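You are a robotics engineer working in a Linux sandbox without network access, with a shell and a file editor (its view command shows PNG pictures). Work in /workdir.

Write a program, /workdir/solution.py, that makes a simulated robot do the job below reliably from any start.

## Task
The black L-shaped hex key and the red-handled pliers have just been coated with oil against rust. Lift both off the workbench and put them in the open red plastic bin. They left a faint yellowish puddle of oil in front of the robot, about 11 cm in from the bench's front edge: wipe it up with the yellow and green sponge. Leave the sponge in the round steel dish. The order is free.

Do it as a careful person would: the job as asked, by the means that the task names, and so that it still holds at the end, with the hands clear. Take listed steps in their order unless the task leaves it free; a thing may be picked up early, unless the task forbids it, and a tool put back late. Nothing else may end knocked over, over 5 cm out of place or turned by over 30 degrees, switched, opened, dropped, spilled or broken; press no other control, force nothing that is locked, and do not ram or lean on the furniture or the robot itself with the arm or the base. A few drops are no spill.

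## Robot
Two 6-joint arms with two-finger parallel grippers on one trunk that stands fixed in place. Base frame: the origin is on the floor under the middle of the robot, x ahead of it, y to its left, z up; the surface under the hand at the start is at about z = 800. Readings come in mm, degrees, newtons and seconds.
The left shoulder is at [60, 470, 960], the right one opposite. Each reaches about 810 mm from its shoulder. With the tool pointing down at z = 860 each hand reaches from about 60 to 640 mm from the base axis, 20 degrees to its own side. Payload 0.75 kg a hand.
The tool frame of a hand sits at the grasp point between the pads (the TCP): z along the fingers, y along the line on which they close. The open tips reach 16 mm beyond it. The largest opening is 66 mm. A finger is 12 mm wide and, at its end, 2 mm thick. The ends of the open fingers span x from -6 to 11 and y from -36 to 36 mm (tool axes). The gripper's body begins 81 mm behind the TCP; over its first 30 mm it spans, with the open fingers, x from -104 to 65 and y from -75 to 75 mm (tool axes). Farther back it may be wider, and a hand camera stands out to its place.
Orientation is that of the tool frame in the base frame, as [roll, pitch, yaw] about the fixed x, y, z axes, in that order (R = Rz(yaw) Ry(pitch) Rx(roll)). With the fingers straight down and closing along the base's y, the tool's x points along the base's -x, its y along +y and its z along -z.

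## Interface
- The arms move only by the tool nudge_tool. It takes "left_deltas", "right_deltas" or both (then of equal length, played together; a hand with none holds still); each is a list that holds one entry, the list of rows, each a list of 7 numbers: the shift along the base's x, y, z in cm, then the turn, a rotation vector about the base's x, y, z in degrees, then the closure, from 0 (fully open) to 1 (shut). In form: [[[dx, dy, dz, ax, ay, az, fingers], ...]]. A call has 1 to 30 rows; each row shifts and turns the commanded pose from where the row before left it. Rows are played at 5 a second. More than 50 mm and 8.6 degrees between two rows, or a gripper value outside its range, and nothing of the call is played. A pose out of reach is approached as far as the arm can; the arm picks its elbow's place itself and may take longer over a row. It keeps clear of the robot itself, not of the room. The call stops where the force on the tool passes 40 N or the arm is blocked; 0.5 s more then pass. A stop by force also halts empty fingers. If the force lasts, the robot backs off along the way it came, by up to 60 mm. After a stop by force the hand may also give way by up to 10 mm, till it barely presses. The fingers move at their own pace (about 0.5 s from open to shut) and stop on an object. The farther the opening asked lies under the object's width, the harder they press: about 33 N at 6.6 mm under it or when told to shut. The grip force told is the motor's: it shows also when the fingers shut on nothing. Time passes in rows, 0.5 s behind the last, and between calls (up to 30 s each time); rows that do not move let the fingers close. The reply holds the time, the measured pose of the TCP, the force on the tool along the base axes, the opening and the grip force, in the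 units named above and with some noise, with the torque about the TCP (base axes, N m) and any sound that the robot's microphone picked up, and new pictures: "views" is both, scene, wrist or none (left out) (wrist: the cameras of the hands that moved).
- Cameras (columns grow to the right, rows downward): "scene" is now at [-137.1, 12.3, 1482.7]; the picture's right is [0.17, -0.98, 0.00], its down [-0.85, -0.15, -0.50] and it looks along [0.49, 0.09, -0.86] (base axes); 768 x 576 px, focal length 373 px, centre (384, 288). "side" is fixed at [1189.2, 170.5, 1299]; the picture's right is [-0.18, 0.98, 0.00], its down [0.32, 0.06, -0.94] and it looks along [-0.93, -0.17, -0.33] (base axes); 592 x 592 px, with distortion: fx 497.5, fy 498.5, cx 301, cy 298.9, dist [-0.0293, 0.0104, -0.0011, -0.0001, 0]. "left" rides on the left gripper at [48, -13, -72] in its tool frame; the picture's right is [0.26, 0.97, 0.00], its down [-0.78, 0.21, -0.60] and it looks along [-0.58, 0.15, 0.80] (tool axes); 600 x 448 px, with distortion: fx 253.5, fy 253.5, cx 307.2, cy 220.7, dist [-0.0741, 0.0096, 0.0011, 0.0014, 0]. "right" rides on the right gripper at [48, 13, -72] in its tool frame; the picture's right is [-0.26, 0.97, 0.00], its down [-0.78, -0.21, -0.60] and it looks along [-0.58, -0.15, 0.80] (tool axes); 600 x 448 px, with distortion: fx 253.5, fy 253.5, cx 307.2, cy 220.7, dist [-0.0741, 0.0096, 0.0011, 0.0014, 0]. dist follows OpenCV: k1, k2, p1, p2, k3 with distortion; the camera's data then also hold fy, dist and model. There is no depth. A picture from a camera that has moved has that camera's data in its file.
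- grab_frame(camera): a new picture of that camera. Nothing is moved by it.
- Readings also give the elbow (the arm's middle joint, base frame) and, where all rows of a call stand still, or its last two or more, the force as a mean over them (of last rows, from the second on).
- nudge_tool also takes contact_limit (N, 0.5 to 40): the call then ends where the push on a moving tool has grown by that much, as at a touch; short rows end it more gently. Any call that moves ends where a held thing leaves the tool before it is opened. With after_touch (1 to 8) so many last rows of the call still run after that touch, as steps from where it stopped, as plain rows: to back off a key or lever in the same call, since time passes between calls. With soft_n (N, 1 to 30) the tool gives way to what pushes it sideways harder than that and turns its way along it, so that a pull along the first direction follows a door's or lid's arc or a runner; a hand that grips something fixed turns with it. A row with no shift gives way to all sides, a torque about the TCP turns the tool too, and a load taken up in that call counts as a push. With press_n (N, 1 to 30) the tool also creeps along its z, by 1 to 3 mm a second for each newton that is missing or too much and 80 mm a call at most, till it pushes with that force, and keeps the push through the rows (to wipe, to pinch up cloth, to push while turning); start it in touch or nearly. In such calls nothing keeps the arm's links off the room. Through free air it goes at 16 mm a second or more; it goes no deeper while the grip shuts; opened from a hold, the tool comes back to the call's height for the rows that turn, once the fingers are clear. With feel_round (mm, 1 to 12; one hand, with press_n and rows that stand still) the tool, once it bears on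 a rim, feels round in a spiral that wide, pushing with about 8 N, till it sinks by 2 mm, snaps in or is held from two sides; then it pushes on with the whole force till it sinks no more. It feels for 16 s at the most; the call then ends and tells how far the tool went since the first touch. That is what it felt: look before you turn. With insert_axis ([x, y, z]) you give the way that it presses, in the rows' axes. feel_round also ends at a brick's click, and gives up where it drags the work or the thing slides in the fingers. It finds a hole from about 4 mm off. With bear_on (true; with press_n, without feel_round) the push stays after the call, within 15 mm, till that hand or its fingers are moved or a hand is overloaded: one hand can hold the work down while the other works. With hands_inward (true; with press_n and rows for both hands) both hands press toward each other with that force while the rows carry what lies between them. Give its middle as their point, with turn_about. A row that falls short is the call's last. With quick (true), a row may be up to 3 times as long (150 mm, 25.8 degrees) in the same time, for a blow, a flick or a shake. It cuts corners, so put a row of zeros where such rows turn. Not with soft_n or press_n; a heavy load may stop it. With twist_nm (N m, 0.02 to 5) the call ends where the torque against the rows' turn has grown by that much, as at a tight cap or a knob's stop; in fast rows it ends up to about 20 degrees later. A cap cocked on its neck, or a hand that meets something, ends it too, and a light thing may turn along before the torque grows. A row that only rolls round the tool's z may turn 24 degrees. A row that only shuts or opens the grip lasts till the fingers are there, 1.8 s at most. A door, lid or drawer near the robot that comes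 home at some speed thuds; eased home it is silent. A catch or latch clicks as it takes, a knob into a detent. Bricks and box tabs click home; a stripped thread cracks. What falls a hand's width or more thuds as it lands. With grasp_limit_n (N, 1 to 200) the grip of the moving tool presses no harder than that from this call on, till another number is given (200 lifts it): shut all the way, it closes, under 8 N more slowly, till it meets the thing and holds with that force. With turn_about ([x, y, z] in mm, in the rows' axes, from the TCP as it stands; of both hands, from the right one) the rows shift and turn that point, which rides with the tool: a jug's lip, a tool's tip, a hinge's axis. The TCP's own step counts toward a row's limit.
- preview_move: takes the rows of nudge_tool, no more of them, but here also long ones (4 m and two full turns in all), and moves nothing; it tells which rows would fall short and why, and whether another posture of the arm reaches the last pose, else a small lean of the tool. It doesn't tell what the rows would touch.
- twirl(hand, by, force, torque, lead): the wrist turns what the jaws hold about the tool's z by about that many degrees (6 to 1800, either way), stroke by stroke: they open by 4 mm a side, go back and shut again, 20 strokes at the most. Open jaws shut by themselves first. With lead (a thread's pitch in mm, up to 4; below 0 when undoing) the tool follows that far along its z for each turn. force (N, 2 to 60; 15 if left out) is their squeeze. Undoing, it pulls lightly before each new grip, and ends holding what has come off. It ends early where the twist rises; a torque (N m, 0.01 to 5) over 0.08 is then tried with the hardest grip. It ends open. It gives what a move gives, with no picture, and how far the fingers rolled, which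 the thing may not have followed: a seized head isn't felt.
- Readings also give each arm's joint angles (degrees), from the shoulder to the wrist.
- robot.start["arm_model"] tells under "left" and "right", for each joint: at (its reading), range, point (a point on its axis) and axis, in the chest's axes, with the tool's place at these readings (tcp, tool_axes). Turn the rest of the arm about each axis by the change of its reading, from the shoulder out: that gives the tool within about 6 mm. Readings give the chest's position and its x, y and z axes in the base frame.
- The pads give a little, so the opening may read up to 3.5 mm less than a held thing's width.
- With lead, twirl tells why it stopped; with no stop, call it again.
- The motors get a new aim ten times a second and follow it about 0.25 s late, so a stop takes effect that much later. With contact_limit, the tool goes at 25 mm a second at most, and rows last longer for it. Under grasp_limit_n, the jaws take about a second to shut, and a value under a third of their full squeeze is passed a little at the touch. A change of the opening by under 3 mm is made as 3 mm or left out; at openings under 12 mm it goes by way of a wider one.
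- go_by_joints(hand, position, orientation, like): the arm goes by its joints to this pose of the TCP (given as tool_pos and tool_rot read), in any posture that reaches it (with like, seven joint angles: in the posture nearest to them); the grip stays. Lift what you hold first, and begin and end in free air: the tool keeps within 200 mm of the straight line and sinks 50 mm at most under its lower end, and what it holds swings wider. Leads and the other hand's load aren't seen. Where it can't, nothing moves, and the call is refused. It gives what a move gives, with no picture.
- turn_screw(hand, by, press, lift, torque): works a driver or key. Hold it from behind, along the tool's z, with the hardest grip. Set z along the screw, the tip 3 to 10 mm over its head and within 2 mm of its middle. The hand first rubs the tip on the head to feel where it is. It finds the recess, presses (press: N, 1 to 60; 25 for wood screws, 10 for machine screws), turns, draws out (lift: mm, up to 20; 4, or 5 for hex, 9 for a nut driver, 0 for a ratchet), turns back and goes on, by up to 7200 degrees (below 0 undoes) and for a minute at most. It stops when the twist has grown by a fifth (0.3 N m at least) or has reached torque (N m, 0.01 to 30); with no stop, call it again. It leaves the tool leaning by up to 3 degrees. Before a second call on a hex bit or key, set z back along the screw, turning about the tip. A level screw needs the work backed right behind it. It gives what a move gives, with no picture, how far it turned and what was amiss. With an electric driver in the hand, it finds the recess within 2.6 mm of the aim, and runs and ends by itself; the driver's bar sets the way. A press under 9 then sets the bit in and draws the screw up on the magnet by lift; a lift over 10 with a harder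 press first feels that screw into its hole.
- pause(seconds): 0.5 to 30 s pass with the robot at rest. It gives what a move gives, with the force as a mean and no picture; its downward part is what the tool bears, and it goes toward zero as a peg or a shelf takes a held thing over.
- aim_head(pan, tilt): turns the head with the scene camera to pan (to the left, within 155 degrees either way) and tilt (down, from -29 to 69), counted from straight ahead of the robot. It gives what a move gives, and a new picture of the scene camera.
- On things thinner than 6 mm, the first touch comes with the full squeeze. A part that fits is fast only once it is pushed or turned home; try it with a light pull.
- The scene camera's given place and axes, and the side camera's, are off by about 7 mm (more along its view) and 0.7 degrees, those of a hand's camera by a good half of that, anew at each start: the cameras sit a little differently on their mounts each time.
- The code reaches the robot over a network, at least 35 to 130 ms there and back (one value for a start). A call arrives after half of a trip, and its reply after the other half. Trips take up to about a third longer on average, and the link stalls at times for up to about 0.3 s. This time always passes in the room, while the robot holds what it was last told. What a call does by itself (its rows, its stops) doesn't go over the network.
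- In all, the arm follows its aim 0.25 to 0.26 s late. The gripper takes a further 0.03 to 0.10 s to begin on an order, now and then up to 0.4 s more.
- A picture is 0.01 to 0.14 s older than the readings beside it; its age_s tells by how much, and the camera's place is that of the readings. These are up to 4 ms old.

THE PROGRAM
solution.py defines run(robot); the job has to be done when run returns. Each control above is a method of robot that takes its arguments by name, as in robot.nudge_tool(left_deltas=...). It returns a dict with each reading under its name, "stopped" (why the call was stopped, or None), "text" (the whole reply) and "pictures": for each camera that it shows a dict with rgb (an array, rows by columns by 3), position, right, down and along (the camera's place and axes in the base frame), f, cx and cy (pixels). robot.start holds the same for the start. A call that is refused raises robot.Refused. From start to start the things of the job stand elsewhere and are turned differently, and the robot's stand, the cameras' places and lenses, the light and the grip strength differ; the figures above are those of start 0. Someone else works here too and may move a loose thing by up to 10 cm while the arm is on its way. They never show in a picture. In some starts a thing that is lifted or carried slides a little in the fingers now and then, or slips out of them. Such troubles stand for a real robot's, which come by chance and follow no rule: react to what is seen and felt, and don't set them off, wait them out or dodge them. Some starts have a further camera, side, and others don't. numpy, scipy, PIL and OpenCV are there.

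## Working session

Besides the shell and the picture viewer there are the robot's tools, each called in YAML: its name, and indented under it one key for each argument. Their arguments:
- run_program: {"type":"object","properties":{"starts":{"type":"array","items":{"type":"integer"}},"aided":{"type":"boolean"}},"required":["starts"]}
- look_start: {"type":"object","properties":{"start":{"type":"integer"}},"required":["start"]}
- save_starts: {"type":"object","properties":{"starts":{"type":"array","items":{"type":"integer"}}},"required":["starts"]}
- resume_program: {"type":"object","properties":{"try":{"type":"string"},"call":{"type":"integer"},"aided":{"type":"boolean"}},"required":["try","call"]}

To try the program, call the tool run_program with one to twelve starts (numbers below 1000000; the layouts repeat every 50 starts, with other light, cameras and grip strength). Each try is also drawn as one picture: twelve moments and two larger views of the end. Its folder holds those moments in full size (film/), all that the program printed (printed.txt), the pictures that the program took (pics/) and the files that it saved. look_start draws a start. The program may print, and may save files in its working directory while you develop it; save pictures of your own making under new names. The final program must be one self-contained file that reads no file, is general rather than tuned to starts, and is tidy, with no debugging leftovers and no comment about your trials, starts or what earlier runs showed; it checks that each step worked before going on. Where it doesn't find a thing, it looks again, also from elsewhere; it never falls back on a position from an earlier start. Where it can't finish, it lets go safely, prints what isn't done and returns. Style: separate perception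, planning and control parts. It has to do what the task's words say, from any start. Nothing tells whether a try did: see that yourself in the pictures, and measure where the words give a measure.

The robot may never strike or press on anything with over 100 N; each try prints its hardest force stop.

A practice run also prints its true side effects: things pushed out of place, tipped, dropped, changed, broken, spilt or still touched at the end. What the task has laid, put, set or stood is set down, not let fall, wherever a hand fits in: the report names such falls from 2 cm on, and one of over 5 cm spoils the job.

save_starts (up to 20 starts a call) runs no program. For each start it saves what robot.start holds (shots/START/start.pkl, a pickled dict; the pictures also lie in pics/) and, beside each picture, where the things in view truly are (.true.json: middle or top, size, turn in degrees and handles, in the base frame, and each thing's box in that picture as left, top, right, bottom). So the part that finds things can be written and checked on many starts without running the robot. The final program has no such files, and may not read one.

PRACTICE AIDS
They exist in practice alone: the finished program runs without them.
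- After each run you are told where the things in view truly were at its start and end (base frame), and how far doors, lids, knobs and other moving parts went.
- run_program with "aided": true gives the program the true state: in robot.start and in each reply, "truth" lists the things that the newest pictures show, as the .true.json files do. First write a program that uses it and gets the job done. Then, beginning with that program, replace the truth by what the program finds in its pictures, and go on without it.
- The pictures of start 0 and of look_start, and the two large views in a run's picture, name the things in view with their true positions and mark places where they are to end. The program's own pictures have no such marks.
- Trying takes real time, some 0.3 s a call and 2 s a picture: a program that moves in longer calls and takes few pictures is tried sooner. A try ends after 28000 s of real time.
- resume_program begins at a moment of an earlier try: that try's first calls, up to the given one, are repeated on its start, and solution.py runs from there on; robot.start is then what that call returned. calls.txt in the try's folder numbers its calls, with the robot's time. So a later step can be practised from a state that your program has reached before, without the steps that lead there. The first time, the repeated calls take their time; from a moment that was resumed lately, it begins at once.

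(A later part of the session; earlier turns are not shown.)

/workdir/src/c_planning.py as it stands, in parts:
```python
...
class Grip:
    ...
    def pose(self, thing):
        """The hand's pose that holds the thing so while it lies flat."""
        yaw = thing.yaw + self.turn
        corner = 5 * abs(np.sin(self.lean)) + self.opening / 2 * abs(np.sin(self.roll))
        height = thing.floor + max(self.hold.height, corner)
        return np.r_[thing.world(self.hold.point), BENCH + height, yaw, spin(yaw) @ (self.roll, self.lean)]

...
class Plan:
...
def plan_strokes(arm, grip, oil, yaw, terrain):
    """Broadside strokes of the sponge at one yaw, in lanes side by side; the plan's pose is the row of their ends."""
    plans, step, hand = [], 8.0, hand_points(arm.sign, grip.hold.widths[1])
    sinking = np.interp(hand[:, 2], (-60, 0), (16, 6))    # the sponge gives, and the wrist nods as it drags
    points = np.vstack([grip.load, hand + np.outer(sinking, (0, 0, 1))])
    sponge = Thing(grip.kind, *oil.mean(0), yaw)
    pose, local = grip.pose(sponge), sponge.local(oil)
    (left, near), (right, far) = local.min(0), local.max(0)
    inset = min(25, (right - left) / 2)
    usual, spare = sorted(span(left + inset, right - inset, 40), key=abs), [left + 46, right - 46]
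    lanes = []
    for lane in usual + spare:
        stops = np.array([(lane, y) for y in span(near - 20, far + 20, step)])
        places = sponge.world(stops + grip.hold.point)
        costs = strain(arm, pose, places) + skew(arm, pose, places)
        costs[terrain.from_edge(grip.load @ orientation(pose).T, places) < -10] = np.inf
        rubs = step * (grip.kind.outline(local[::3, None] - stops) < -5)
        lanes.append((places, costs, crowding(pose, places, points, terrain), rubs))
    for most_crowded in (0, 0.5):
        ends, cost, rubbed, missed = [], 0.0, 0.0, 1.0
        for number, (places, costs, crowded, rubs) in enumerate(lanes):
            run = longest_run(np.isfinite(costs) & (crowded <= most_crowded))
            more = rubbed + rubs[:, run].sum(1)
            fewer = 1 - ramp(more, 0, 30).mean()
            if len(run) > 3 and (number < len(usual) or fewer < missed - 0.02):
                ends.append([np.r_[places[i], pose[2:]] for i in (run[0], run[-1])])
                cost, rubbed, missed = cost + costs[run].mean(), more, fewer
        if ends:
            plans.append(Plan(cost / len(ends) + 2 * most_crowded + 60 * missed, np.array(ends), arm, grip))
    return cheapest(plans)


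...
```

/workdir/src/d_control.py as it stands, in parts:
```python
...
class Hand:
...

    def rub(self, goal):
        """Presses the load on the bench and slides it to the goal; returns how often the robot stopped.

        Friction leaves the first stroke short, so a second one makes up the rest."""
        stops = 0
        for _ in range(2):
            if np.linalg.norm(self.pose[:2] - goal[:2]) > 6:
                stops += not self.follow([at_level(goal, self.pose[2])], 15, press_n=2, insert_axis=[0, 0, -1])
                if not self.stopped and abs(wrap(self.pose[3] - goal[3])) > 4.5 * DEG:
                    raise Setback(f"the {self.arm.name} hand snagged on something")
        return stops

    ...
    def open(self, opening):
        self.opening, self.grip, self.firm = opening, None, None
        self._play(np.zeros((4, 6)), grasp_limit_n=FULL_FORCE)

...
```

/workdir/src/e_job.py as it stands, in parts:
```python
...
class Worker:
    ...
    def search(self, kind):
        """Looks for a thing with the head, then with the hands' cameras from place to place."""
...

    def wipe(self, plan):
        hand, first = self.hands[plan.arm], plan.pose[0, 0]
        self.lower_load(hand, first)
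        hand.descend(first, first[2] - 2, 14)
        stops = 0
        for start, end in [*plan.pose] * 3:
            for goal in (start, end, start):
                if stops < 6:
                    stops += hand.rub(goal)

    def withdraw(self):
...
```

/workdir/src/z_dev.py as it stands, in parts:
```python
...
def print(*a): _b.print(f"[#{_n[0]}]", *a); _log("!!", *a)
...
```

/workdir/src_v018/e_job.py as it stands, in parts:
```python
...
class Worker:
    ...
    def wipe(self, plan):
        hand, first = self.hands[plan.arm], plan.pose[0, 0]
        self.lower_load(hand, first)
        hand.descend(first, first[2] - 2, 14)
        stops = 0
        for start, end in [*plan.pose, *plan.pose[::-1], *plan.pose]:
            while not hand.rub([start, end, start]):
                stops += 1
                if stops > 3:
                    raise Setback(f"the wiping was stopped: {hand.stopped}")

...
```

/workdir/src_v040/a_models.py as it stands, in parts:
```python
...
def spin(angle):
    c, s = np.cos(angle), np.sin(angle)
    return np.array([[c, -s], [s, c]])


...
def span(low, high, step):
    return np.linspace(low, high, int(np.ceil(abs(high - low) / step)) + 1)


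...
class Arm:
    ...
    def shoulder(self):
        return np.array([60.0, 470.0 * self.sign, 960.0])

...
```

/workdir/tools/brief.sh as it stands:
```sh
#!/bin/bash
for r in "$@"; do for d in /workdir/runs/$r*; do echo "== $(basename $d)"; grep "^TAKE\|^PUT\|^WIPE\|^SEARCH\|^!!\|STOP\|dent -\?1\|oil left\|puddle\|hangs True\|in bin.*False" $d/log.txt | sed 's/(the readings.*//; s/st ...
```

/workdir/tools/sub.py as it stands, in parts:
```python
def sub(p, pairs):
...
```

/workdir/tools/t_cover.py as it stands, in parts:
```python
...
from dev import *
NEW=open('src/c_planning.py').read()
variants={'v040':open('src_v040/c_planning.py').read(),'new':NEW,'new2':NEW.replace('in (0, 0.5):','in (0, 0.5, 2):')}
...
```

run_program:
  starts: [315,316,303,324,310]

```text
start 315: the program ran to its end; ended at 483 s after 387 calls; force stops 0; side effects: none; picture: runs/047_start315/film.png
truly, at the start (base frame, mm): hex key middle [407.0, 33.0, 805.0], turned 88.0 degrees; parts bin middle [365.0, 290.0, 862.0], turned 169.0 degrees; pliers middle [392.0, -92.0, 808.0], turned -152.0 degrees; sponge middle [303.0, -235.0, 816.0]; steel parts dish middle [490.0, -250.0, 821.0], turned -90.0 degrees; new pump inlet nut middle [611.0, -107.0, 937.0], turned to -0.0 degrees (shut 0.0, open 360.0)
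truly, at the end (base frame, mm): hex key middle [358.0, 296.0, 809.0], turned 108.0 degrees; parts bin middle [363.0, 294.0, 862.0], turned 170.0 degrees; pliers middle [373.0, 282.0, 821.0], turned 78.0 degrees; sponge middle [498.0, -260.0, 830.0]; steel parts dish middle [490.0, -250.0, 821.0], turned -90.0 degrees; right washer wheel middle [636.0, 436.0, 953.0], turned to 0.0 degrees (shut 0.0, open 360.0)
truly, parts that move: new pump inlet nut turns from 0 (shut) to 360 (open) degrees: -0 at the start, -0 to -0 on the way, -0 at the end; right washer wheel turns from 0 (shut) to 360 (open) degrees: 0 at the start, 0 to 0 on the way, 0 at the end; new pump soap barb slides from 0 (shut) to 0 (open) mm: 0 at the start, 0 to 0 on the way, 0 at the end; oil filler neck slides from 0 (shut) to 0 (open) mm: -0 at the start, -0 to -0 on the way, -0 at the end
[#387] Done.

start 316: the program ran to its end; ended at 560 s after 396 calls; force stops 0; side effects: none; picture: runs/047_start316/film.png
truly, at the start (base frame, mm): hex key middle [487.0, 134.0, 805.0], turned -81.0 degrees; parts bin middle [302.0, 235.0, 862.0], turned 18.0 degrees; pliers middle [415.0, -13.0, 808.0], turned 175.0 degrees; sponge middle [314.0, -132.0, 816.0]; steel parts dish middle [490.0, -200.0, 821.0], turned -90.0 degrees; new pump inlet nut middle [611.0, -57.0, 937.0], turned to -0.0 degrees (shut 0.0, open 360.0)
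truly, at the end (base frame, mm): hex key middle [321.0, 216.0, 809.0], turned -42.0 degrees; parts bin middle [300.0, 238.0, 862.0], turned 18.0 degrees; pliers middle [309.0, 251.0, 819.0], turned 111.0 degrees; sponge middle [492.0, -196.0, 830.0]; steel parts dish middle [490.0, -200.0, 821.0], turned -90.0 degrees; right washer wheel middle [636.0, 486.0, 953.0], turned to 0.0 degrees (shut 0.0, open 360.0)
truly, parts that move: new pump inlet nut turns from 0 (shut) to 360 (open) degrees: -0 at the start, -0 to -0 on the way, -0 at the end; right washer wheel turns from 0 (shut) to 360 (open) degrees: 0 at the start, 0 to 0 on the way, 0 at the end; new pump soap barb slides from 0 (shut) to 0 (open) mm: 0 at the start, 0 to 0 on the way, 0 at the end
[#112] Looking again: the pliers slipped out of the fingers.
[#160] Looking again: the pliers slipped out of the fingers.
[#396] Done.

start 303: the program ran to its end; ended at 460 s after 335 calls; force stops 3, the hardest at 40 N; side effects: pliers was let fall 3 cm into its place; picture: runs/047_start303/film.png
truly, at the start (base frame, mm): hex key middle [547.0, -36.0, 805.0], turned 121.0 degrees; parts bin middle [372.0, 80.0, 862.0], turned 1.0 degrees; pliers middle [451.0, -138.0, 808.0], turned 0.0 degrees; sponge middle [400.0, -342.0, 816.0]; steel parts dish middle [540.0, -300.0, 821.0], turned -90.0 degrees; right washer wheel middle [685.0, 387.0, 953.0], turned to 0.0 degrees (shut 0.0, open 360.0); new pump inlet nut middle [661.0, -157.0, 937.0], turned to -0.0 degrees (shut 0.0, open 360.0); hose coupler middle [743.0, 646.0, 1169.0], turned -135.0 degrees; dipstick middle [818.0, 437.0, 1101.0], turned -124.0 degrees; oil filler neck middle [830.0, 439.0, 1090.0], slid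 to -0.0 (shut 0.0, open 0.0); fuel tank middle [820.0, 528.0, 1192.0], slid to -0.0 (shut 0.0, open 0.0); pump bolt middle [645.0, 688.0, 806.0], turned -138.0 degrees
truly, at the end (base frame, mm): hex key middle [371.0, 125.0, 809.0], turned 13.0 degrees; parts bin middle [372.0, 80.0, 862.0], turned 1.0 degrees; pliers middle [360.0, 72.0, 816.0], turned -87.0 degrees; sponge middle [545.0, -294.0, 830.0]; steel parts dish middle [540.0, -300.0, 821.0], turned -90.0 degrees; right washer wheel middle [685.0, 387.0, 953.0], turned to 0.0 degrees (shut 0.0, open 360.0)
truly, parts that move: right washer wheel turns from 0 (shut) to 360 (open) degrees: 0 at the start, 0 to 0 on the way, 0 at the end; new pump inlet nut turns from 0 (shut) to 360 (open) degrees: -0 at the start, -0 to -0 on the way, -0 at the end; oil filler neck slides from 0 (shut) to 0 (open) mm: -0 at the start, -0 to -0 on the way, -0 at the end; fuel tank slides from 0 (shut) to 0 (open) mm: -0 at the start, -0 to -0 on the way, -0 at the end; new pump soap barb slides from 0 (shut) to 0 (open) mm: 0 at the start, 0 to 0 on the way, 0 at the end
[#335] Done.

start 324: the program ran to its end; ended at 484 s after 371 calls; force stops 0; side effects: none; picture: runs/047_start324/film.png
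truly, at the start (base frame, mm): hex key middle [568.0, 55.0, 805.0], turned -43.0 degrees; parts bin middle [365.0, 147.0, 862.0], turned 31.0 degrees; pliers middle [467.0, -120.0, 808.0], turned -173.0 degrees; sponge middle [337.0, -327.0, 816.0]; steel parts dish middle [501.0, -312.0, 821.0], turned -158.0 degrees; new pump inlet nut middle [661.0, -157.0, 937.0], turned to -0.0 degrees (shut 0.0, open 360.0)
truly, at the end (base frame, mm): hex key middle [385.0, 142.0, 809.0], turned -34.0 degrees; parts bin middle [365.0, 147.0, 862.0], turned 31.0 degrees; pliers middle [361.0, 159.0, 819.0], turned 122.0 degrees; sponge middle [496.0, -312.0, 830.0]; steel parts dish middle [501.0, -312.0, 821.0], turned -158.0 degrees; right washer wheel middle [686.0, 386.0, 953.0], turned to 0.0 degrees (shut 0.0, open 360.0)
truly, parts that move: new pump inlet nut turns from 0 (shut) to 360 (open) degrees: -0 at the start, -0 to -0 on the way, -0 at the end; right washer wheel turns from 0 (shut) to 360 (open) degrees: 0 at the start, 0 to 0 on the way, 0 at the end; new pump soap barb slides from 0 (shut) to 0 (open) mm: 0 at the start, 0 to 0 on the way, 0 at the end
[#371] Done.

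start 310: the program ran to its end; ended at 498 s after 387 calls; force stops 0; side effects: none; picture: runs/047_start310/film.png
truly, at the start (base frame, mm): hex key middle [524.0, 73.0, 805.0], turned -116.0 degrees; parts bin middle [309.0, 146.0, 862.0], turned 79.0 degrees; pliers middle [380.0, -73.0, 808.0], turned -165.0 degrees; sponge middle [311.0, -197.0, 816.0]; steel parts dish middle [470.0, -236.0, 821.0], turned 175.0 degrees; new pump inlet nut middle [611.0, -107.0, 937.0], turned to -0.0 degrees (shut 0.0, open 360.0); socket middle [615.0, 58.0, 813.0], turned -75.0 degrees
truly, at the end (base frame, mm): hex key middle [291.0, 146.0, 809.0], turned -159.0 degrees; parts bin middle [307.0, 150.0, 862.0], turned 79.0 degrees; pliers middle [299.0, 156.0, 821.0], turned 171.0 degrees; sponge middle [469.0, -236.0, 830.0]; steel parts dish middle [470.0, -236.0, 821.0], turned 175.0 degrees; right washer wheel middle [635.0, 437.0, 953.0], turned to 0.0 degrees (shut 0.0, open 360.0)
truly, parts that move: new pump inlet nut turns from 0 (shut) to 360 (open) degrees: -0 at the start, -0 to -0 on the way, -0 at the end; right washer wheel turns from 0 (shut) to 360 (open) degrees: 0 at the start, 0 to 0 on the way, 0 at the end; new pump soap barb slides from 0 (shut) to 0 (open) mm: 0 at the start, 0 to 0 on the way, 0 at the end
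[#387] Done.
```

```bash
cd /workdir && W=200 tools/brief.sh 047; python tools/oilcheck.py 047_start315 047_start316 047_start303 047_start324 047_start310
```

```text
== 047_start303
TAKE left hex key at (0, 22) turn 270 lean 40 roll 0 open 38 cost 20.1 [586.2  -4.8 803.2] [481.  -34.3 -20.6]
PUT left hex key cost 3.6 [378.9  73.4 823.2] [375.2   0.    0. ]
TAKE right pliers at (-27, 0) turn 0 lean -8 roll 0 open 66 cost 30.3 [ 440.1 -130.4  800.7] [-0.4 -0.1 -8. ]
PUT right pliers cost 29.6 [372.9  73.4 851.1] [270.2  20.    0.1]
  puddle [ 381.9 -117.4] area 5504 strength 0.069
TAKE right sponge at (0, 0) turn 180 lean -16 roll 0 open 66 cost 4.8 [ 397.8 -343.2  809. ] [282.4 -15.6  -3.4]
WIPE right cost 3.0 [ 366.8 -105.4  809. ] [420.   13.9  -8. ] [[[367.0, -105.0], [459.0, -159.0]], [[313.0, -106.0], [439.0, -179.0]], [[420.0, -105.0], [473.0, -135.0]], [[377.0, -104.0], [463.0, -1
    #215 t289 right 7 rows [101.8   3.   -0. ] {'press_n': 2, 'insert_axis': [0, 0, -1]} -> w 38.6 g 8.4 F [9.9, 9.0, 3.9] STOP  5 (right hand): the force on the tool passed its limit at 40 N 
    #242 t335 right 8 rows [106.8  -0.2   0. ] {'press_n': 2, 'insert_axis': [0, 0, -1]} -> w 40.9 g 7.4 F [8.3, 8.8, 2.8] STOP  4 (right hand): the force on the tool passed its limit at 40 N 
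    #271 t382 right 7 rows [105.1   1.7  -0. ] {'press_n': 2, 'insert_axis': [0, 0, -1]} -> w 35.5 g 9.0 F [9.3, 9.8, 1.1] STOP  5 (right hand): the force on the tool passed its limit at 40 N 
PUT right sponge cost 0.5 [ 535.6 -301.8  823. ] [375.    4.1 -15.5]
  smears 0 oil left 0 mm2; film max 0.008 mean -0.004 of 0.069
!! Done.
== 047_start310
TAKE left hex key at (58, 0) turn 0 lean -16 roll 0 open 38 cost 7.8 [537.5  84.  801.4] [334.7  -6.8 -14.5]
PUT left hex key cost 4.8 [309.8 139.7 810.4] [290.3  -6.6 -11. ]
TAKE right pliers at (-27, 0) turn 180 lean 0 roll 0 open 66 cost 19.2 [392.8 -77.2 800. ] [375.3   0.    0. ]
PUT right pliers cost 19.3 [313.5 -43.4 800. ] [300.   0.   0.]
TAKE left pliers at (-27, 0) turn 180 lean -16 roll 0 open 66 cost 14.9 [313.3 -43.4 801.4] [300.  -13.9  -8. ]
PUT left pliers cost 14.1 [310.8 145.6 834. ] [-9.7  0.   0. ]
  puddle [458.3 -81. ] area 5144 strength 0.097
TAKE right sponge at (0, 0) turn 180 lean -8 roll 0 open 66 cost 4.0 [ 311.7 -197.5  809. ] [332.6  -3.7  -7.1]
WIPE right cost 3.3 [390.3 -62.3 809. ] [435.    7.7  -2.1] [[[390.0, -62.0], [478.0, -86.0]], [[382.0, -91.0], [419.0, -101.0]], [[427.0, -41.0], [479.0, -55.0]], [[422.0, -61.0], [480.0, -77.0]], [[
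PUT right sponge cost 0.5 [ 469.4 -236.5  823. ] [390.    4.   -6.9]
  smears 0 oil left 0 mm2; film max 0.012 mean -0.000 of 0.097
!! Done.
== 047_start315
TAKE left hex key at (42, 0) turn 180 lean -16 roll 0 open 38 cost 5.1 [414.8  15.1 801.4] [357.9  -0.6 -16. ]
PUT left hex key cost 3.9 [376.3 281.  810.2] [378.7   3.2  -9.5]
TAKE right pliers at (-27, 0) turn 180 lean 0 roll 0 open 66 cost 18.6 [401.9 -94.  800. ] [386.9   0.    0. ]
PUT right pliers cost 18.6 [313.  -13.9 800. ] [465.   0.   0.]
TAKE left pliers at (-27, 0) turn 0 lean -16 roll 0 open 66 cost 11.1 [313.  -13.9 801.4] [-75.  -15.5  -4.1]
PUT left pliers cost 10.3 [364.5 283.3 834. ] [78.7  0.   0. ]
  puddle [469.7 -85. ] area 5564 strength 0.087
TAKE right sponge at (0, 0) turn 180 lean -16 roll 0 open 66 cost 6.1 [ 300.5 -235.5  809. ] [374.5   4.  -15.5]
WIPE right cost 4.8 [402.3 -64.7 809. ] [435.   15.5  -4.1] [[[402.0, -65.0], [487.0, -87.0]], [[394.0, -94.0], [464.0, -113.0]], [[410.0, -35.0], [472.0, -52.0]], [[405.0, -55.0], [482.0, -76.0]], [[
PUT right sponge cost 0.5 [ 486.  -251.2  823. ] [390.    8.  -13.9]
  smears 0 oil left 0 mm2; film max 0.010 mean -0.001 of 0.087
!! Done.
== 047_start316
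TAKE left hex key at (58, 0) turn 0 lean 0 roll 0 open 38 cost 6.0 [490.2 149.  800. ] [8.9 0.  0. ]
PUT left hex key cost 4.6 [317.5 232.7 814.8] [406.7   7.3  -6.9]
TAKE left pliers at (-27, 0) turn 0 lean 24 roll 0 open 66 cost 16.4 [424.5 -22.5 802. ] [175.   -2.1 -23.9]
    #112 t162 left 6 rows [0. 0. 0.]  -> w 0.0 g 23.1 F [7.0, -11.9, 1.0] STOP  1 (left hand): the held thing left the tool; the commanded pose is now the measured one 
!! Looking again: the pliers slipped out of the fingers.
SEARCH pliers
TAKE left pliers at (-27, 0) turn 0 lean 24 roll 0 open 66 cost 16.8 [426.9 -26.  802. ] [175.   -2.1 -23.9]
PUT left pliers cost 13.2 [299.2 252.3 837.2] [286.7   0.    0. ]
    #159 t235 left 2 rows [ 0.6  1.6 12. ]  -> w 0.0 g 16.2 F [4.0, -6.6, 1.8] STOP  2 (left hand): the held thing left the tool; the commanded pose is now the measured one 
!! Looking again: the pliers slipped out of the fingers.
SEARCH pliers
TAKE left pliers at (-27, 0) turn 180 lean -32 roll 0 open 66 cost 19.5 [435.5 -43.  802.6] [348.9  -6.1 -31.4]
PUT left pliers cost 15.0 [304.3 235.  837.8] [286.7  -9.6  -2.9]
  in bin pliers False pliers(193.7,155.4,260.0,1 m0.23 v1.00)
  puddle [477.7 -55.8] area 7448 strength 0.064
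TAKE right sponge at (0, 0) turn 0 lean -16 roll 0 open 66 cost 16.6 [ 313.3 -133.   809. ] [140.6  10.2  12.4]
WIPE right cost 15.3 [497.4 -50.5 809. ] [75.  15.5 -4.1] [[[497.0, -51.0], [402.0, -25.0]], [[446.0, -65.0], [395.0, -51.0]], [[482.0, -19.0], [409.0, 1.0]], [[499.0, -45.0], [403.0, -19.0]]]
PUT right sponge cost 0.5 [ 488.  -201.8  823. ] [ 30.    8.  -13.9]
  smears 0 oil left 0 mm2; film max 0.016 mean -0.000 of 0.064
!! Done.
== 047_start324
TAKE left hex key at (58, 0) turn 0 lean 8 roll -24 open 24 cost 27.9 [557.6  66.  805.6] [ 47.4 -22.1 -12.2]
PUT left hex key cost 4.8 [366.9 152.7 827.3] [420.6  -3.9  -7. ]
TAKE right pliers at (-27, 0) turn 180 lean -8 roll 0 open 66 cost 22.0 [ 476.9 -129.1  800.7] [368.    1.1  -7.9]
PUT right pliers cost 21.9 [327.  -86.1 800.7] [285.   -7.7  -2.1]
TAKE left pliers at (-27, 0) turn 180 lean -24 roll 0 open 66 cost 15.6 [328.6 -86.8 802. ] [284.6 -23.2  -6. ]
PUT left pliers cost 13.2 [364.8 144.4 837.2] [300.6   0.    0. ]
  puddle [ 536.  -141.3] area 5268 strength 0.073
TAKE right sponge at (0, 0) turn 0 lean 16 roll 0 open 66 cost 4.8 [ 335.  -330.3  809. ] [21.  -5.7 14.9]
WIPE right cost 3.5 [ 475.5 -104.9  809. ] [240.   13.9  -8. ] [[[476.0, -105.0], [544.0, -145.0]], [[464.0, -126.0], [567.0, -185.0]], [[488.0, -84.0], [543.0, -116.0]], [[477.0, -102.0], [546.0, -14
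PUT right sponge cost 0.6 [ 496.6 -315.5  823. ] [15.  -4.1 15.5]
  smears 0 oil left 0 mm2; film max 0.010 mean -0.001 of 0.073
!! Done.
```

View /workdir/view/m.png

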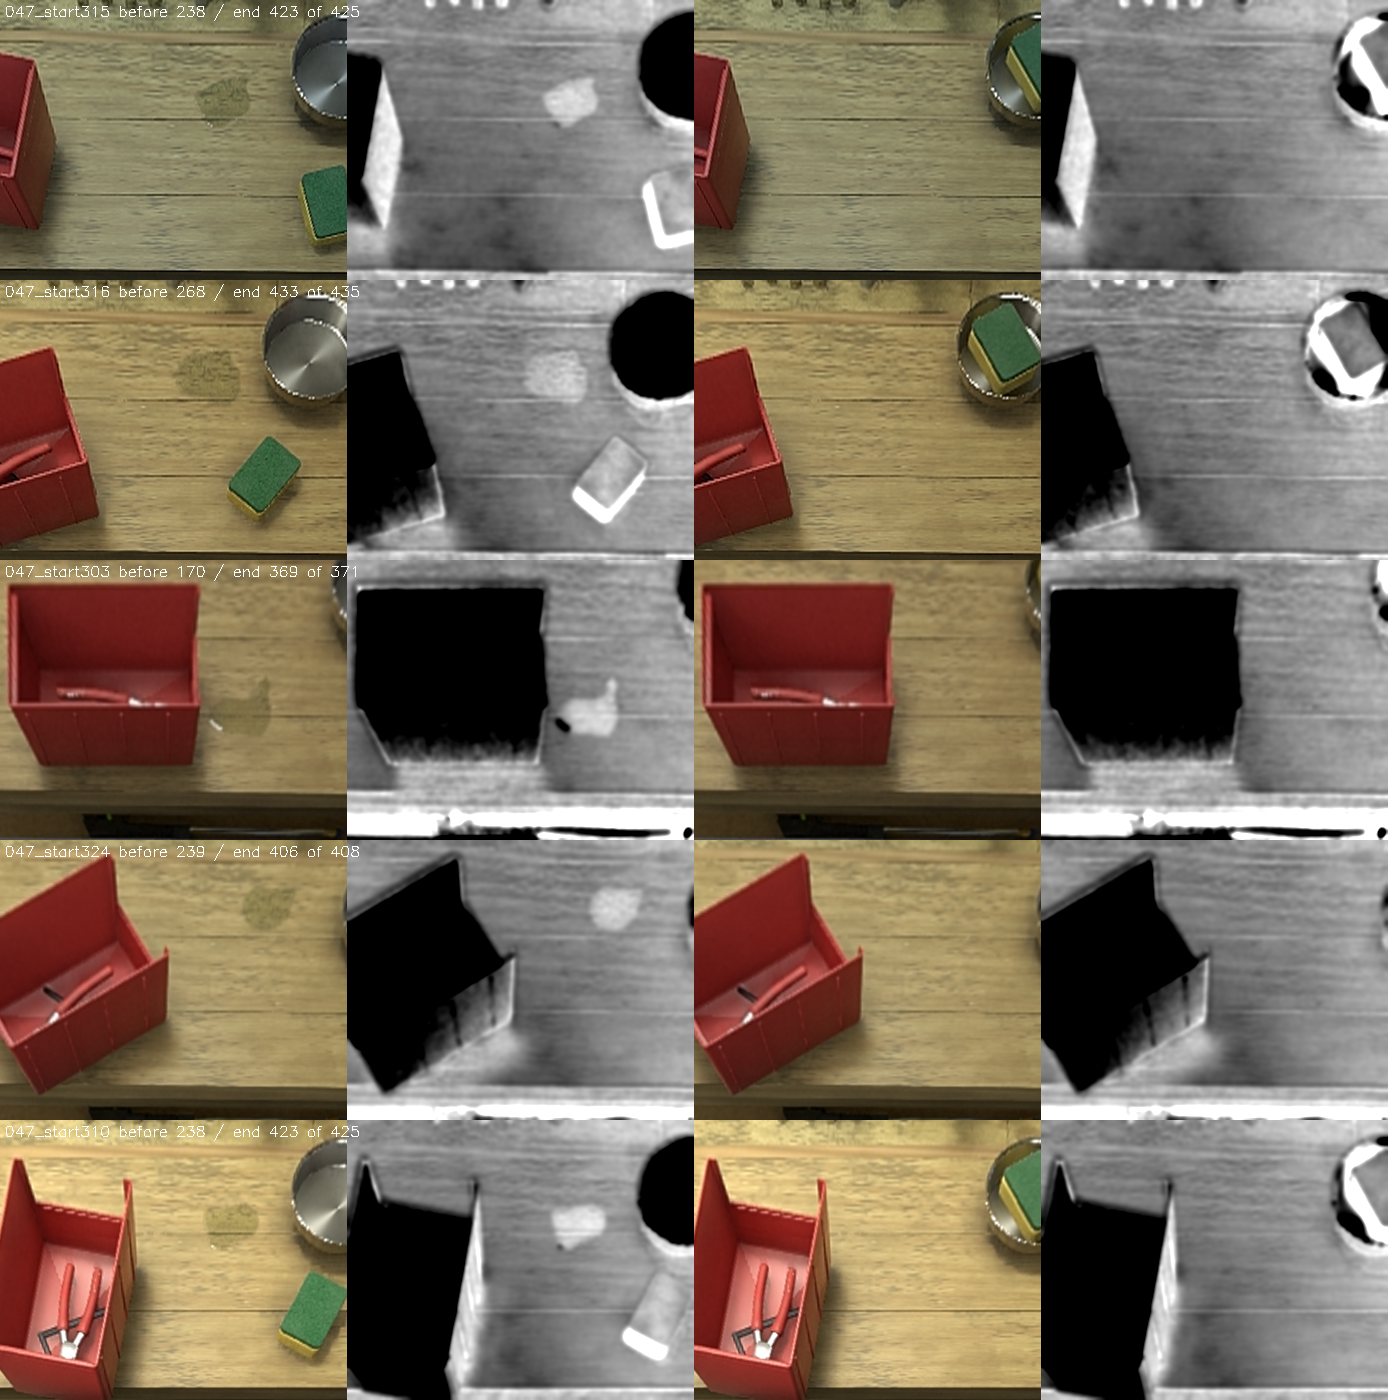

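```bash
cd /workdir && cat > tools/t_stops.py <<'E'
import re,glob,numpy as np
rows=[]
for f in sorted(glob.glob('runs/0[2-9]*/log.txt')):
    if int(f[5:8])<28: continue
    L=open(f).read().splitlines()
    for i,l in enumerate(L):
        if 'press_n' not in l: continue
        g=next((x for x in L[i+1:i+4] if 'goal' in x),None)
        if not g: continue
        m=re.search(r'goal \[(.*?)\] \[(.*?)\]',g); p=np.array(m[1].split(),float); a=np.array(m[2].split(),float)
        d=np.array(re.search(r'rows \[(.*?)\]',l)[1].split(),float)[:2]; arm=l.split()[2]
        rad=p[:2]-d/2-(60,470 if arm=='left' else -470); 
        dirn=np.degrees(np.arctan2(d[1],d[0])); rel=(dirn-a[0]+180)%360-180; radial=(dirn-np.degrees(np.arctan2(rad[1],rad[0]))+180)%360-180
        rows.append((f[5:-8],l.split()[0],np.hypot(*d),rel,radial,np.hypot(*rad),'STOP' in l,re.search(r'in row (\d+)',l)[1] if 'STOP' in l else ''))
for r in rows:
    if r[6]: print(r[0],r[1],'len %.0f rel %.0f radial %.0f reach %.0f'%r[2:6],'row',r[7])
A=np.array([(r[2],abs(r[4]),r[6]) for r in rows])
for lo,hi in ((0,30),(30,60),(60,120),(120,150),(150,181)):
    print(lo,hi,[ (int(A[m,2].sum()),int(m.sum())) for a,b in ((0,20),(20,45),(45,80),(80,300)) for m in [(A[:,1]>=lo)&(A[:,1]<hi)&(A[:,0]>=a)&(A[:,0]<b)]])
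E
python tools/t_stops.py
```

```text
028_start14 #201 len 71 rel -23 radial -14 reach 542 row 4
028_start16 #205 len 47 rel 9 radial 17 reach 586 row 3
028_start16 #224 len 49 rel 16 radial 24 reach 586 row 4
031_start54 #413 len 81 rel -5 radial -8 reach 502 row 5
031_start54 #437 len 79 rel -0 radial -2 reach 503 row 6
031_start67 #219 len 65 rel -2 radial -3 reach 555 row 5
035_start111 #279 len 59 rel 3 radial 17 reach 536 row 4
035_start111 #298 len 59 rel -0 radial 14 reach 535 row 4
035_start111 #317 len 59 rel 2 radial 16 reach 536 row 4
036_start122 #402 len 97 rel -0 radial 1 reach 594 row 4
036_start122 #404 len 79 rel 8 radial 10 reach 604 row 6
036_start122 #427 len 98 rel 4 radial 6 reach 594 row 3
036_start122 #450 len 100 rel 6 radial 8 reach 593 row 3
036_start127 #292 len 66 rel 13 radial 10 reach 497 row 5
036_start127 #310 len 68 rel 5 radial 1 reach 495 row 3
036_start203 #282 len 34 rel -36 radial -14 reach 464 row 3
036_start203 #295 len 36 rel -38 radial -15 reach 463 row 3
038_start117 #328 len 80 rel 5 radial 7 reach 521 row 6
038_start253 #213 len 129 rel -66 radial -41 reach 474 row 5
038_start253 #231 len 127 rel -65 radial -40 reach 474 row 5
038_start253 #249 len 131 rel -67 radial -41 reach 474 row 4
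039_start161 #447 len 36 rel 24 radial 23 reach 570 row 3
044_start42 #311 len 66 rel 2 radial 24 reach 513 row 4
045_start42 #101 len 25 rel 75 radial 124 reach 457 row 2
047_start303 #215 len 102 rel -58 radial -48 reach 478 row 5
047_start303 #242 len 107 rel -60 radial -50 reach 477 row 4
047_start303 #271 len 105 rel -59 radial -49 reach 477 row 5
0 30 [(0, 86), (3, 128), (13, 74), (4, 11)]
30 60 [(0, 148), (0, 22), (0, 20), (6, 77)]
60 120 [(0, 741), (0, 527), (0, 92), (0, 1020)]
120 150 [(0, 171), (1, 57), (0, 24), (0, 71)]
150 181 [(0, 83), (0, 117), (0, 75), (0, 5)]
```

```bash
cd /workdir && cat src/z_clean.py; for r in 047_start303 036_start122 035_start111; do grep -n -B3 "  puddle" runs/$r/log.txt | cut -c1-150; done; grep -A1 "press_n" runs/047_start303/log.txt | grep -v "^--" | paste - - | sed -E 's/\{.*\}//' | cut -c1-230 | sed -n 8,22p
```

```text
def run(robot):
    job = Job(robot); w = job.worker
    w.in_bin = {KEY, PLIERS}
    w.map_bench()
    job.clean()
    w.withdraw()
    print(job.undone())
313-  track sponge0(397.8,-343.2,102.4,1 m0.78 v1.00) -> sponge0(397.8,-343.1,102.4,1 m0.76 v1.00)
314-  track dish(535.6,-301.8,-6.5,1 m0.74 v1.00) -> dish(535.6,-301.8,-18.2,1 m0.74 v1.00)
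315-  survey #147 moved=False 
316:  puddle [ 381.9 -117.4] area 5504 strength 0.069
477-  track sponge0(297.4,-252.9,84.2,1 m0.80 v1.00) -> sponge0(297.3,-253.2,84.3,1 m0.80 v1.00)
478-  track dish(588.5,-322.3,-1.2,1 m0.63 v1.00) -> dish(588.4,-322.1,-0.8,1 m0.63 v1.00)
479-  survey #218 moved=False 
480:  puddle [435.8  -8.4] area 8068 strength 0.096
469-  track sponge0(370.6,-194.6,207.3,1 m0.73 v1.00) -> sponge0(370.7,-194.4,207.8,1 m0.74 v1.00)
470-  track dish(438.3,-338.4,-2.4,1 m0.81 v1.00) -> dish(438.3,-338.1,3.5,1 m0.82 v1.00)
471-  survey #219 moved=False 
472:  puddle [ 488.9 -118.2] area 5152 strength 0.060
    #212 t284 right 2 rows [15.6 -1.5 -0. ]  -> w 41.4 g 7.6 F [-17.1, -5.9, 9.8]  	      goal [ 439.1 -178.9  802.3] [60.  13.9 -8. ] err [-0.8 -1.3  0.4] [-0.1 -0.2  0.6]
    #213 t287 right 10 rows [-125.1   73.8   -0. ]  -> w 37.2 g 8.3 F [8.2, 4.1, 2.9]  	      goal [ 313.4 -106.3  802.7] [60.  13.9 -8. ] err [17.  -8.1 -0.7] [-0.7 -0.4 -1.2]
    #214 t288 right 2 rows [-16.8   8.   -0. ]  -> w 38.4 g 10.3 F [15.8, 3.9, 6.0]  	      goal [ 313.4 -106.3  802. ] [60.  13.9 -8. ] err [ 5.2 -1.3 -0.2] [-0.2 -0.  -0.4]
    #215 t289 right 7 rows [101.8   3.   -0. ]  -> w 38.6 g 8.4 F [9.9, 9.0, 3.9] STOP stopped in row 5 (right hand): the force on the tool passed its limit at 40 N (the readings are from after the 	    #216 t291 right 6 rows [0. 
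    #217 t293 right 6 rows [86.9 -3.1  0. ]  -> w 38.2 g 6.6 F [-19.5, -12.9, 9.4]  	      goal [ 420.2 -104.6  802.3] [60.  13.9 -8. ] err [-8.5  5.   0.1] [0.2 1.  0.2]
    #218 t294 right 5 rows [ 61.4 -35.2   0. ]  -> w 38.8 g 8.2 F [-18.1, -7.7, 6.6]  	      goal [ 473.2 -135.1  802.4] [60.  13.9 -8. ] err [ 1.3  3.6 -0.1] [ 0.2  0.5 -0.3]
    #219 t296 right 5 rows [-54.1  27.1   0. ]  -> w 35.9 g 5.6 F [20.7, 5.8, 7.9]  	      goal [ 420.2 -104.6  802.3] [60.  13.9 -8. ] err [ 23.3 -16.3  -0. ] [-1.4 -0.7 -1.5]
    #220 t298 right 2 rows [-23.   16.1  -0. ]  -> w 41.2 g 7.9 F [17.0, 5.0, 9.7]  	      goal [ 420.2 -104.6  802.3] [60.  13.9 -8. ] err [-2.   2.2  0.1] [ 0.6 -0.1 -0.1]
    #221 t299 right 3 rows [-41.5  -1.4  -0. ]  -> w 42.4 g 8.6 F [18.1, 10.7, 7.3]  	      goal [ 376.7 -103.6  802.4] [60.  13.9 -8. ] err [-1.7  5.5  0.2] [0.6 0.5 0.1]
    #222 t301 right 7 rows [ 87.7 -55.    0. ]  -> w 37.8 g 5.8 F [-19.5, -6.0, 7.0]  	      goal [ 462.7 -153.3  802.6] [60.  13.9 -8. ] err [-23.2  11.7   0. ] [0.4 0.6 1.6]
    #223 t302 right 2 rows [ 22.7 -11.5   0. ]  -> w 39.1 g 8.3 F [-17.7, -6.8, 7.5]  	      goal [ 462.7 -153.3  802.6] [60.  13.9 -8. ] err [ 3.  -3.3  0.2] [-0.5 -0.2  0.1]
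    #224 t304 right 7 rows [-89.1  52.9  -0. ]  -> w 34.0 g 5.7 F [17.1, 1.8, 8.2]  	      goal [ 376.7 -103.6  802.8] [60.  13.9 -8. ] err [ 23.9 -16.3  -0.6] [-0.6 -1.1 -1.7]
    #225 t306 right 2 rows [-23.5  16.   -0. ]  -> w 41.0 g 9.4 F [16.7, 3.2, 9.9]  	      goal [ 376.7 -103.6  802.2] [60.  13.9 -8. ] err [-1.5  1.4 -0.2] [-0.3 -0.1  0.1]
    #226 t307 right 2 rows [-24.9  -1.1   0. ]  -> w 44.5 g 8.2 F [19.0, 11.7, 6.3]  	      goal [ 350.3 -103.4  802. ] [60.  13.9 -8. ] err [-0.4  5.9  0.1] [ 0.7  0.6 -0.2]
    #227 t309 right 9 rows [106.3 -66.8   0. ]  -> w 38.2 g 6.7 F [-16.2, -5.2, 5.2]  	      goal [ 456.2 -164.5  802.1] [60.  13.9 -8. ] err [-22.5   9.6   0.7] [0.5 0.6 1.5]
```

```bash
cd /workdir && cp -r src src_v047 && python - <<'E'
import sys; sys.path.insert(0,'tools')
from sub import sub
sub('src/c_planning.py',[
("""    usual, spare = sorted(span(left + inset, right - inset, 40), key=abs), [left + 46, right - 46]
""","""    usual, spare = list(span(left + inset, right - inset, 40)), [left + 46, right - 46]
"""),
("""        if ends:
            plans.append(Plan(cost / len(ends) + 2 * most_crowded + 60 * missed, np.array(ends), arm, grip))
""","""        if ends:
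            ends.sort(key=lambda lane: abs((lane[0][:2] - arm.shoulder[:2]) @ spin(yaw)[:, 0]))
            plans.append(Plan(cost / len(ends) + 2 * most_crowded + 60 * missed, np.array(ends), arm, grip))
""")])
sub('src/d_control.py',[
("    def rub(self, goal):","    def rub(self, goal, pace):"),
("self.pose[2])], 15, press_n","self.pose[2])], pace, press_n")])
sub('src/e_job.py',[
("""    def wipe(self, plan):
""","""    def wipe(self, plan):
        \"\"\"Three times over the lanes, which are changed slowly: pushed end on, the sponge digs in.\"\"\"
"""),
("""        for start, end in [*plan.pose] * 3:
            for goal in (start, end, start):
                if stops < 6:
                    stops += hand.rub(goal)
""","""        for start, end in [*plan.pose, *plan.pose[::-1], *plan.pose]:
            for goal, pace in ((start, 5), (end, 15), (start, 15)):
                if stops < 6:
                    stops += hand.rub(goal, pace)
""")])
E
./build.sh z_dev z_clean; sed -n 212,220p runs/036_start122/calls.txt | cut -c1-140;  sed -n 213,221p runs/035_start111/calls.txt | cut -c1-140; sed -n 142,150p runs/047_start303/calls.txt | cut -c1-140
```

```text
212 306.7 s nudge_tool
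213 307.7 s nudge_tool
214 308.8 s nudge_tool
215 310.7 s nudge_tool
216 311.5 s nudge_tool
217 315.9 s nudge_tool
218 316.0 s grab_frame
219 316.9 s grab_frame
220 317.1 s grab_frame
213 274.2 s nudge_tool
214 275.2 s nudge_tool
215 276.1 s nudge_tool
216 278.1 s nudge_tool
217 278.9 s nudge_tool
218 283.4 s nudge_tool
219 283.4 s grab_frame
220 284.7 s grab_frame
221 284.8 s grab_frame
142 187.9 s nudge_tool
143 188.8 s nudge_tool
144 190.8 s nudge_tool
145 191.6 s nudge_tool
146 197.0 s nudge_tool
147 197.1 s grab_frame
148 198.3 s grab_frame
149 198.4 s grab_frame
150 207.2 s nudge_tool
```

resume_program:
  try: "036_start122"
  call: 217

```text
start 122: the program ran to its end; ended at 573 s after 175 calls; force stops 0; side effects: none; picture: runs/048_start122/film.png
truly, at the start (base frame, mm): hex key middle [479.0, -14.0, 805.0], turned -176.0 degrees; parts bin middle [315.0, 304.0, 862.0], turned -1.0 degrees; pliers middle [399.0, -66.0, 808.0], turned -83.0 degrees; sponge middle [269.0, -243.0, 816.0]; steel parts dish middle [552.0, -313.0, 821.0], turned 89.0 degrees; new pump inlet nut middle [611.0, -107.0, 937.0], turned to -0.0 degrees (shut 0.0, open 360.0)
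truly, at the end (base frame, mm): hex key middle [341.0, 342.0, 809.0], turned -16.0 degrees; parts bin middle [315.0, 304.0, 862.0], turned -1.0 degrees; pliers middle [305.0, 329.0, 816.0], turned -90.0 degrees; sponge middle [558.0, -318.0, 830.0]; steel parts dish middle [552.0, -313.0, 821.0], turned 89.0 degrees; right washer wheel middle [636.0, 436.0, 953.0], turned to 0.0 degrees (shut 0.0, open 360.0)
truly, parts that move: new pump inlet nut turns from 0 (shut) to 360 (open) degrees: -0 at the start, -0 to -0 on the way, -0 at the end; right washer wheel turns from 0 (shut) to 360 (open) degrees: 0 at the start, 0 to 0 on the way, 0 at the end; new pump soap barb slides from 0 (shut) to 0 (open) mm: 0 at the start, 0 to 0 on the way, 0 at the end
[#175] []
```

resume_program:
  try: "047_start303"
  call: 146

```text
start 303: the program ran to its end; ended at 438 s after 166 calls; force stops 1, the hardest at 40 N; side effects: pliers was let fall 3 cm into its place; picture: runs/049_start303/film.png
truly, at the start (base frame, mm): hex key middle [547.0, -36.0, 805.0], turned 121.0 degrees; parts bin middle [372.0, 80.0, 862.0], turned 1.0 degrees; pliers middle [451.0, -138.0, 808.0], turned 0.0 degrees; sponge middle [400.0, -342.0, 816.0]; steel parts dish middle [540.0, -300.0, 821.0], turned -90.0 degrees; right washer wheel middle [685.0, 387.0, 953.0], turned to 0.0 degrees (shut 0.0, open 360.0); new pump inlet nut middle [661.0, -157.0, 937.0], turned to -0.0 degrees (shut 0.0, open 360.0); hose coupler middle [743.0, 646.0, 1169.0], turned -135.0 degrees; dipstick middle [818.0, 437.0, 1101.0], turned -124.0 degrees; oil filler neck middle [830.0, 439.0, 1090.0], slid to -0.0 (shut 0.0, open 0.0); fuel tank middle [820.0, 528.0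, 1192.0], slid to -0.0 (shut 0.0, open 0.0); pump bolt middle [645.0, 688.0, 806.0], turned -138.0 degrees
truly, at the end (base frame, mm): hex key middle [371.0, 125.0, 809.0], turned 13.0 degrees; parts bin middle [372.0, 80.0, 862.0], turned 1.0 degrees; pliers middle [360.0, 72.0, 816.0], turned -87.0 degrees; sponge middle [539.0, -292.0, 830.0]; steel parts dish middle [540.0, -300.0, 821.0], turned -90.0 degrees; right washer wheel middle [685.0, 387.0, 953.0], turned to 0.0 degrees (shut 0.0, open 360.0)
truly, parts that move: right washer wheel turns from 0 (shut) to 360 (open) degrees: 0 at the start, 0 to 0 on the way, 0 at the end; new pump inlet nut turns from 0 (shut) to 360 (open) degrees: -0 at the start, -0 to -0 on the way, -0 at the end; oil filler neck slides from 0 (shut) to 0 (open) mm: -0 at the start, -0 to -0 on the way, -0 at the end; fuel tank slides from 0 (shut) to 0 (open) mm: -0 at the start, -0 to -0 on the way, -0 at the end; new pump soap barb slides from 0 (shut) to 0 (open) mm: 0 at the start, 0 to 0 on the way, 0 at the end
[#166] []
```

resume_program:
  try: "035_start111"
  call: 218

```text
start 111: the program ran to its end; ended at 470 s after 147 calls; force stops 0; side effects: pliers was let fall 3 cm into its place; picture: runs/050_start111/film.png
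truly, at the start (base frame, mm): hex key middle [604.0, 101.0, 805.0], turned -15.0 degrees; parts bin middle [331.0, 234.0, 862.0], turned 177.0 degrees; pliers middle [432.0, -80.0, 808.0], turned 174.0 degrees; sponge middle [377.0, -194.0, 816.0]; steel parts dish middle [446.0, -340.0, 821.0], turned -4.0 degrees; new pump inlet nut middle [661.0, -107.0, 937.0], turned to -0.0 degrees (shut 0.0, open 360.0)
truly, at the end (base frame, mm): hex key middle [352.0, 265.0, 809.0], turned -4.0 degrees; parts bin middle [331.0, 234.0, 862.0], turned 177.0 degrees; pliers middle [316.0, 242.0, 815.0], turned -93.0 degrees; sponge middle [449.0, -336.0, 830.0]; steel parts dish middle [446.0, -340.0, 821.0], turned -4.0 degrees; right washer wheel middle [685.0, 437.0, 953.0], turned to 0.0 degrees (shut 0.0, open 360.0)
truly, parts that move: new pump inlet nut turns from 0 (shut) to 360 (open) degrees: -0 at the start, -0 to -0 on the way, -0 at the end; right washer wheel turns from 0 (shut) to 360 (open) degrees: 0 at the start, 0 to 0 on the way, 0 at the end; new pump soap barb slides from 0 (shut) to 0 (open) mm: 0 at the start, 0 to 0 on the way, 0 at the end
[#147] []
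```

```bash
cd /workdir && W=330 tools/brief.sh 048 049 050; grep -A1 "press_n" runs/049_start303/log.txt | grep -v "^--" | paste - - | sed -E 's/\{.*\}//' | cut -c1-230 | grep -B4 -A3 STOP; python tools/oilcheck.py 048_start122 049_start303 050_start111
```

```text
== 048_start122
  puddle [403.9 -11.7] area 8432 strength 0.097
TAKE right sponge at (0, 0) turn 0 lean -24 roll 0 open 66 cost 2.5 [ 274.  -248.4  809. ] [83.8 23.9 -2.6]
WIPE right cost 0.2 [ 441.7 -100.7  809. ] [ 60.   20.8 -12. ] [[[442.0, -101.0], [315.0, -28.0]], [[460.0, -68.0], [334.0, 4.0]], [[479.0, -36.0], [353.0, 37.0]], [[478.0, 8.0], [371.0, 69.0]]]
PUT right sponge cost 0.5 [ 557.4 -316.3  823. ] [ 15.    6.2 -23.2]
  smears 0 oil left 0 mm2; film max 0.006 mean -0.002 of 0.097
!! []
== 049_start303
  puddle [ 382.  -116.7] area 5568 strength 0.071
TAKE right sponge at (0, 0) turn 180 lean -16 roll 0 open 66 cost 4.8 [ 397.6 -341.8  809. ] [283.  -15.6  -3.6]
WIPE right cost 3.0 [ 309.4 -121.5  809. ] [435.   15.5  -4.1] [[[309.0, -121.0], [459.0, -162.0]], [[346.0, -103.0], [466.0, -135.0]], [[371.0, -102.0], [468.0, -128.0]], [[451.0, -102.0], [473.0, -108.0]]]
    #102 t356 right 9 rows [35.8 19.9  0. ] {'press_n': 2, 'insert_axis': [0, 0, -1]} -> w 36.3 g 7.9 F [4.2, 4.6, 2.7] STOP  6 (right hand): the force on the tool passed its limit at 40 N 
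PUT right sponge cost 0.5 [ 535.4 -300.9  823. ] [375.    4.1 -15.5]
  smears 0 oil left 0 mm2; film max 0.012 mean -0.003 of 0.071
!! []
== 050_start111
  puddle [ 494.6 -115.1] area 4836 strength 0.064
TAKE right sponge at (0, 0) turn 0 lean -16 roll 0 open 66 cost 1.8 [ 374.9 -192.2  809. ] [ 27.6   7.4 -14.2]
WIPE right cost 0.5 [ 533.  -171.3  809. ] [60.  13.9 -8. ] [[[533.0, -171.0], [425.0, -109.0]], [[520.0, -131.0], [439.0, -84.0]], [[521.0, -99.0], [453.0, -60.0]]]
PUT right sponge cost 0.5 [ 442.4 -336.8  823. ] [ 15.    4.1 -15.5]
  smears 224 oil left 0 mm2; film max 0.010 mean -0.002 of 0.064
!! []
    #98 t350 right 11 rows [147.  -41.5   0. ]  -> w 35.3 g 8.0 F [-17.2, -7.2, 5.1]  	      goal [ 458.9 -161.6  802.1] [75.  15.5 -4.1] err [-21.4   7.    1.2] [0.7 0.1 1.9]
    #99 t351 right 2 rows [20.9 -6.9  0. ]  -> w 34.8 g 6.9 F [-19.3, -6.8, 10.7]  	      goal [ 458.9 -161.6  803.3] [75.  15.5 -4.1] err [-5.3  3.2 -0.6] [ 0.5 -0.3  0.7]
    #100 t353 right 10 rows [-144.5   36.7   -0. ]  -> w 34.6 g 6.0 F [17.6, 6.7, 5.1]  	      goal [ 309.4 -121.5  802.7] [75.  15.5 -4.1] err [ 24.4 -10.8  -0.2] [-1.  -0.5 -1.8]
    #101 t355 right 2 rows [-24.   10.6  -0. ]  -> w 34.0 g 6.2 F [17.8, 3.9, 6.7]  	      goal [ 309.4 -121.5  802.5] [75.  15.5 -4.1] err [ 1.4 -1.1 -0.1] [-0.1  0.3 -0.6]
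    #102 t356 right 9 rows [35.8 19.9  0. ]  -> w 36.3 g 7.9 F [4.2, 4.6, 2.7] STOP stopped in row 6 (right hand): the force on the tool passed its limit at 40 N (the readings are from after the 	    #103 t358 right 6 rows [0. 0. 
    #104 t360 right 8 rows [35.6 12.   0. ]  -> w 36.3 g 7.8 F [-13.3, -11.0, 5.5]  	      goal [ 346.5 -102.7  802.5] [75.  15.5 -4.1] err [-4.   1.   0.1] [-0.3  0.4  0.1]
    #105 t363 right 9 rows [123.5 -33.    0. ]  -> w 35.9 g 7.1 F [-18.9, -8.7, 6.5]  	      goal [ 466.1 -134.8  802.6] [75.  15.5 -4.1] err [-3.4  8.2  0.1] [0.7 0.6 0.3]
    #106 t364 right 1 rows [ 3.3 -8.1  0. ]  -> w 39.0 g 7.9 F [-6.1, 2.4, 7.3]  	      goal [ 466.1 -134.8  802.7] [75.  15.5 -4.1] err [ 2.   3.6 -0.2] [-0.1  0.4 -0.2]
```

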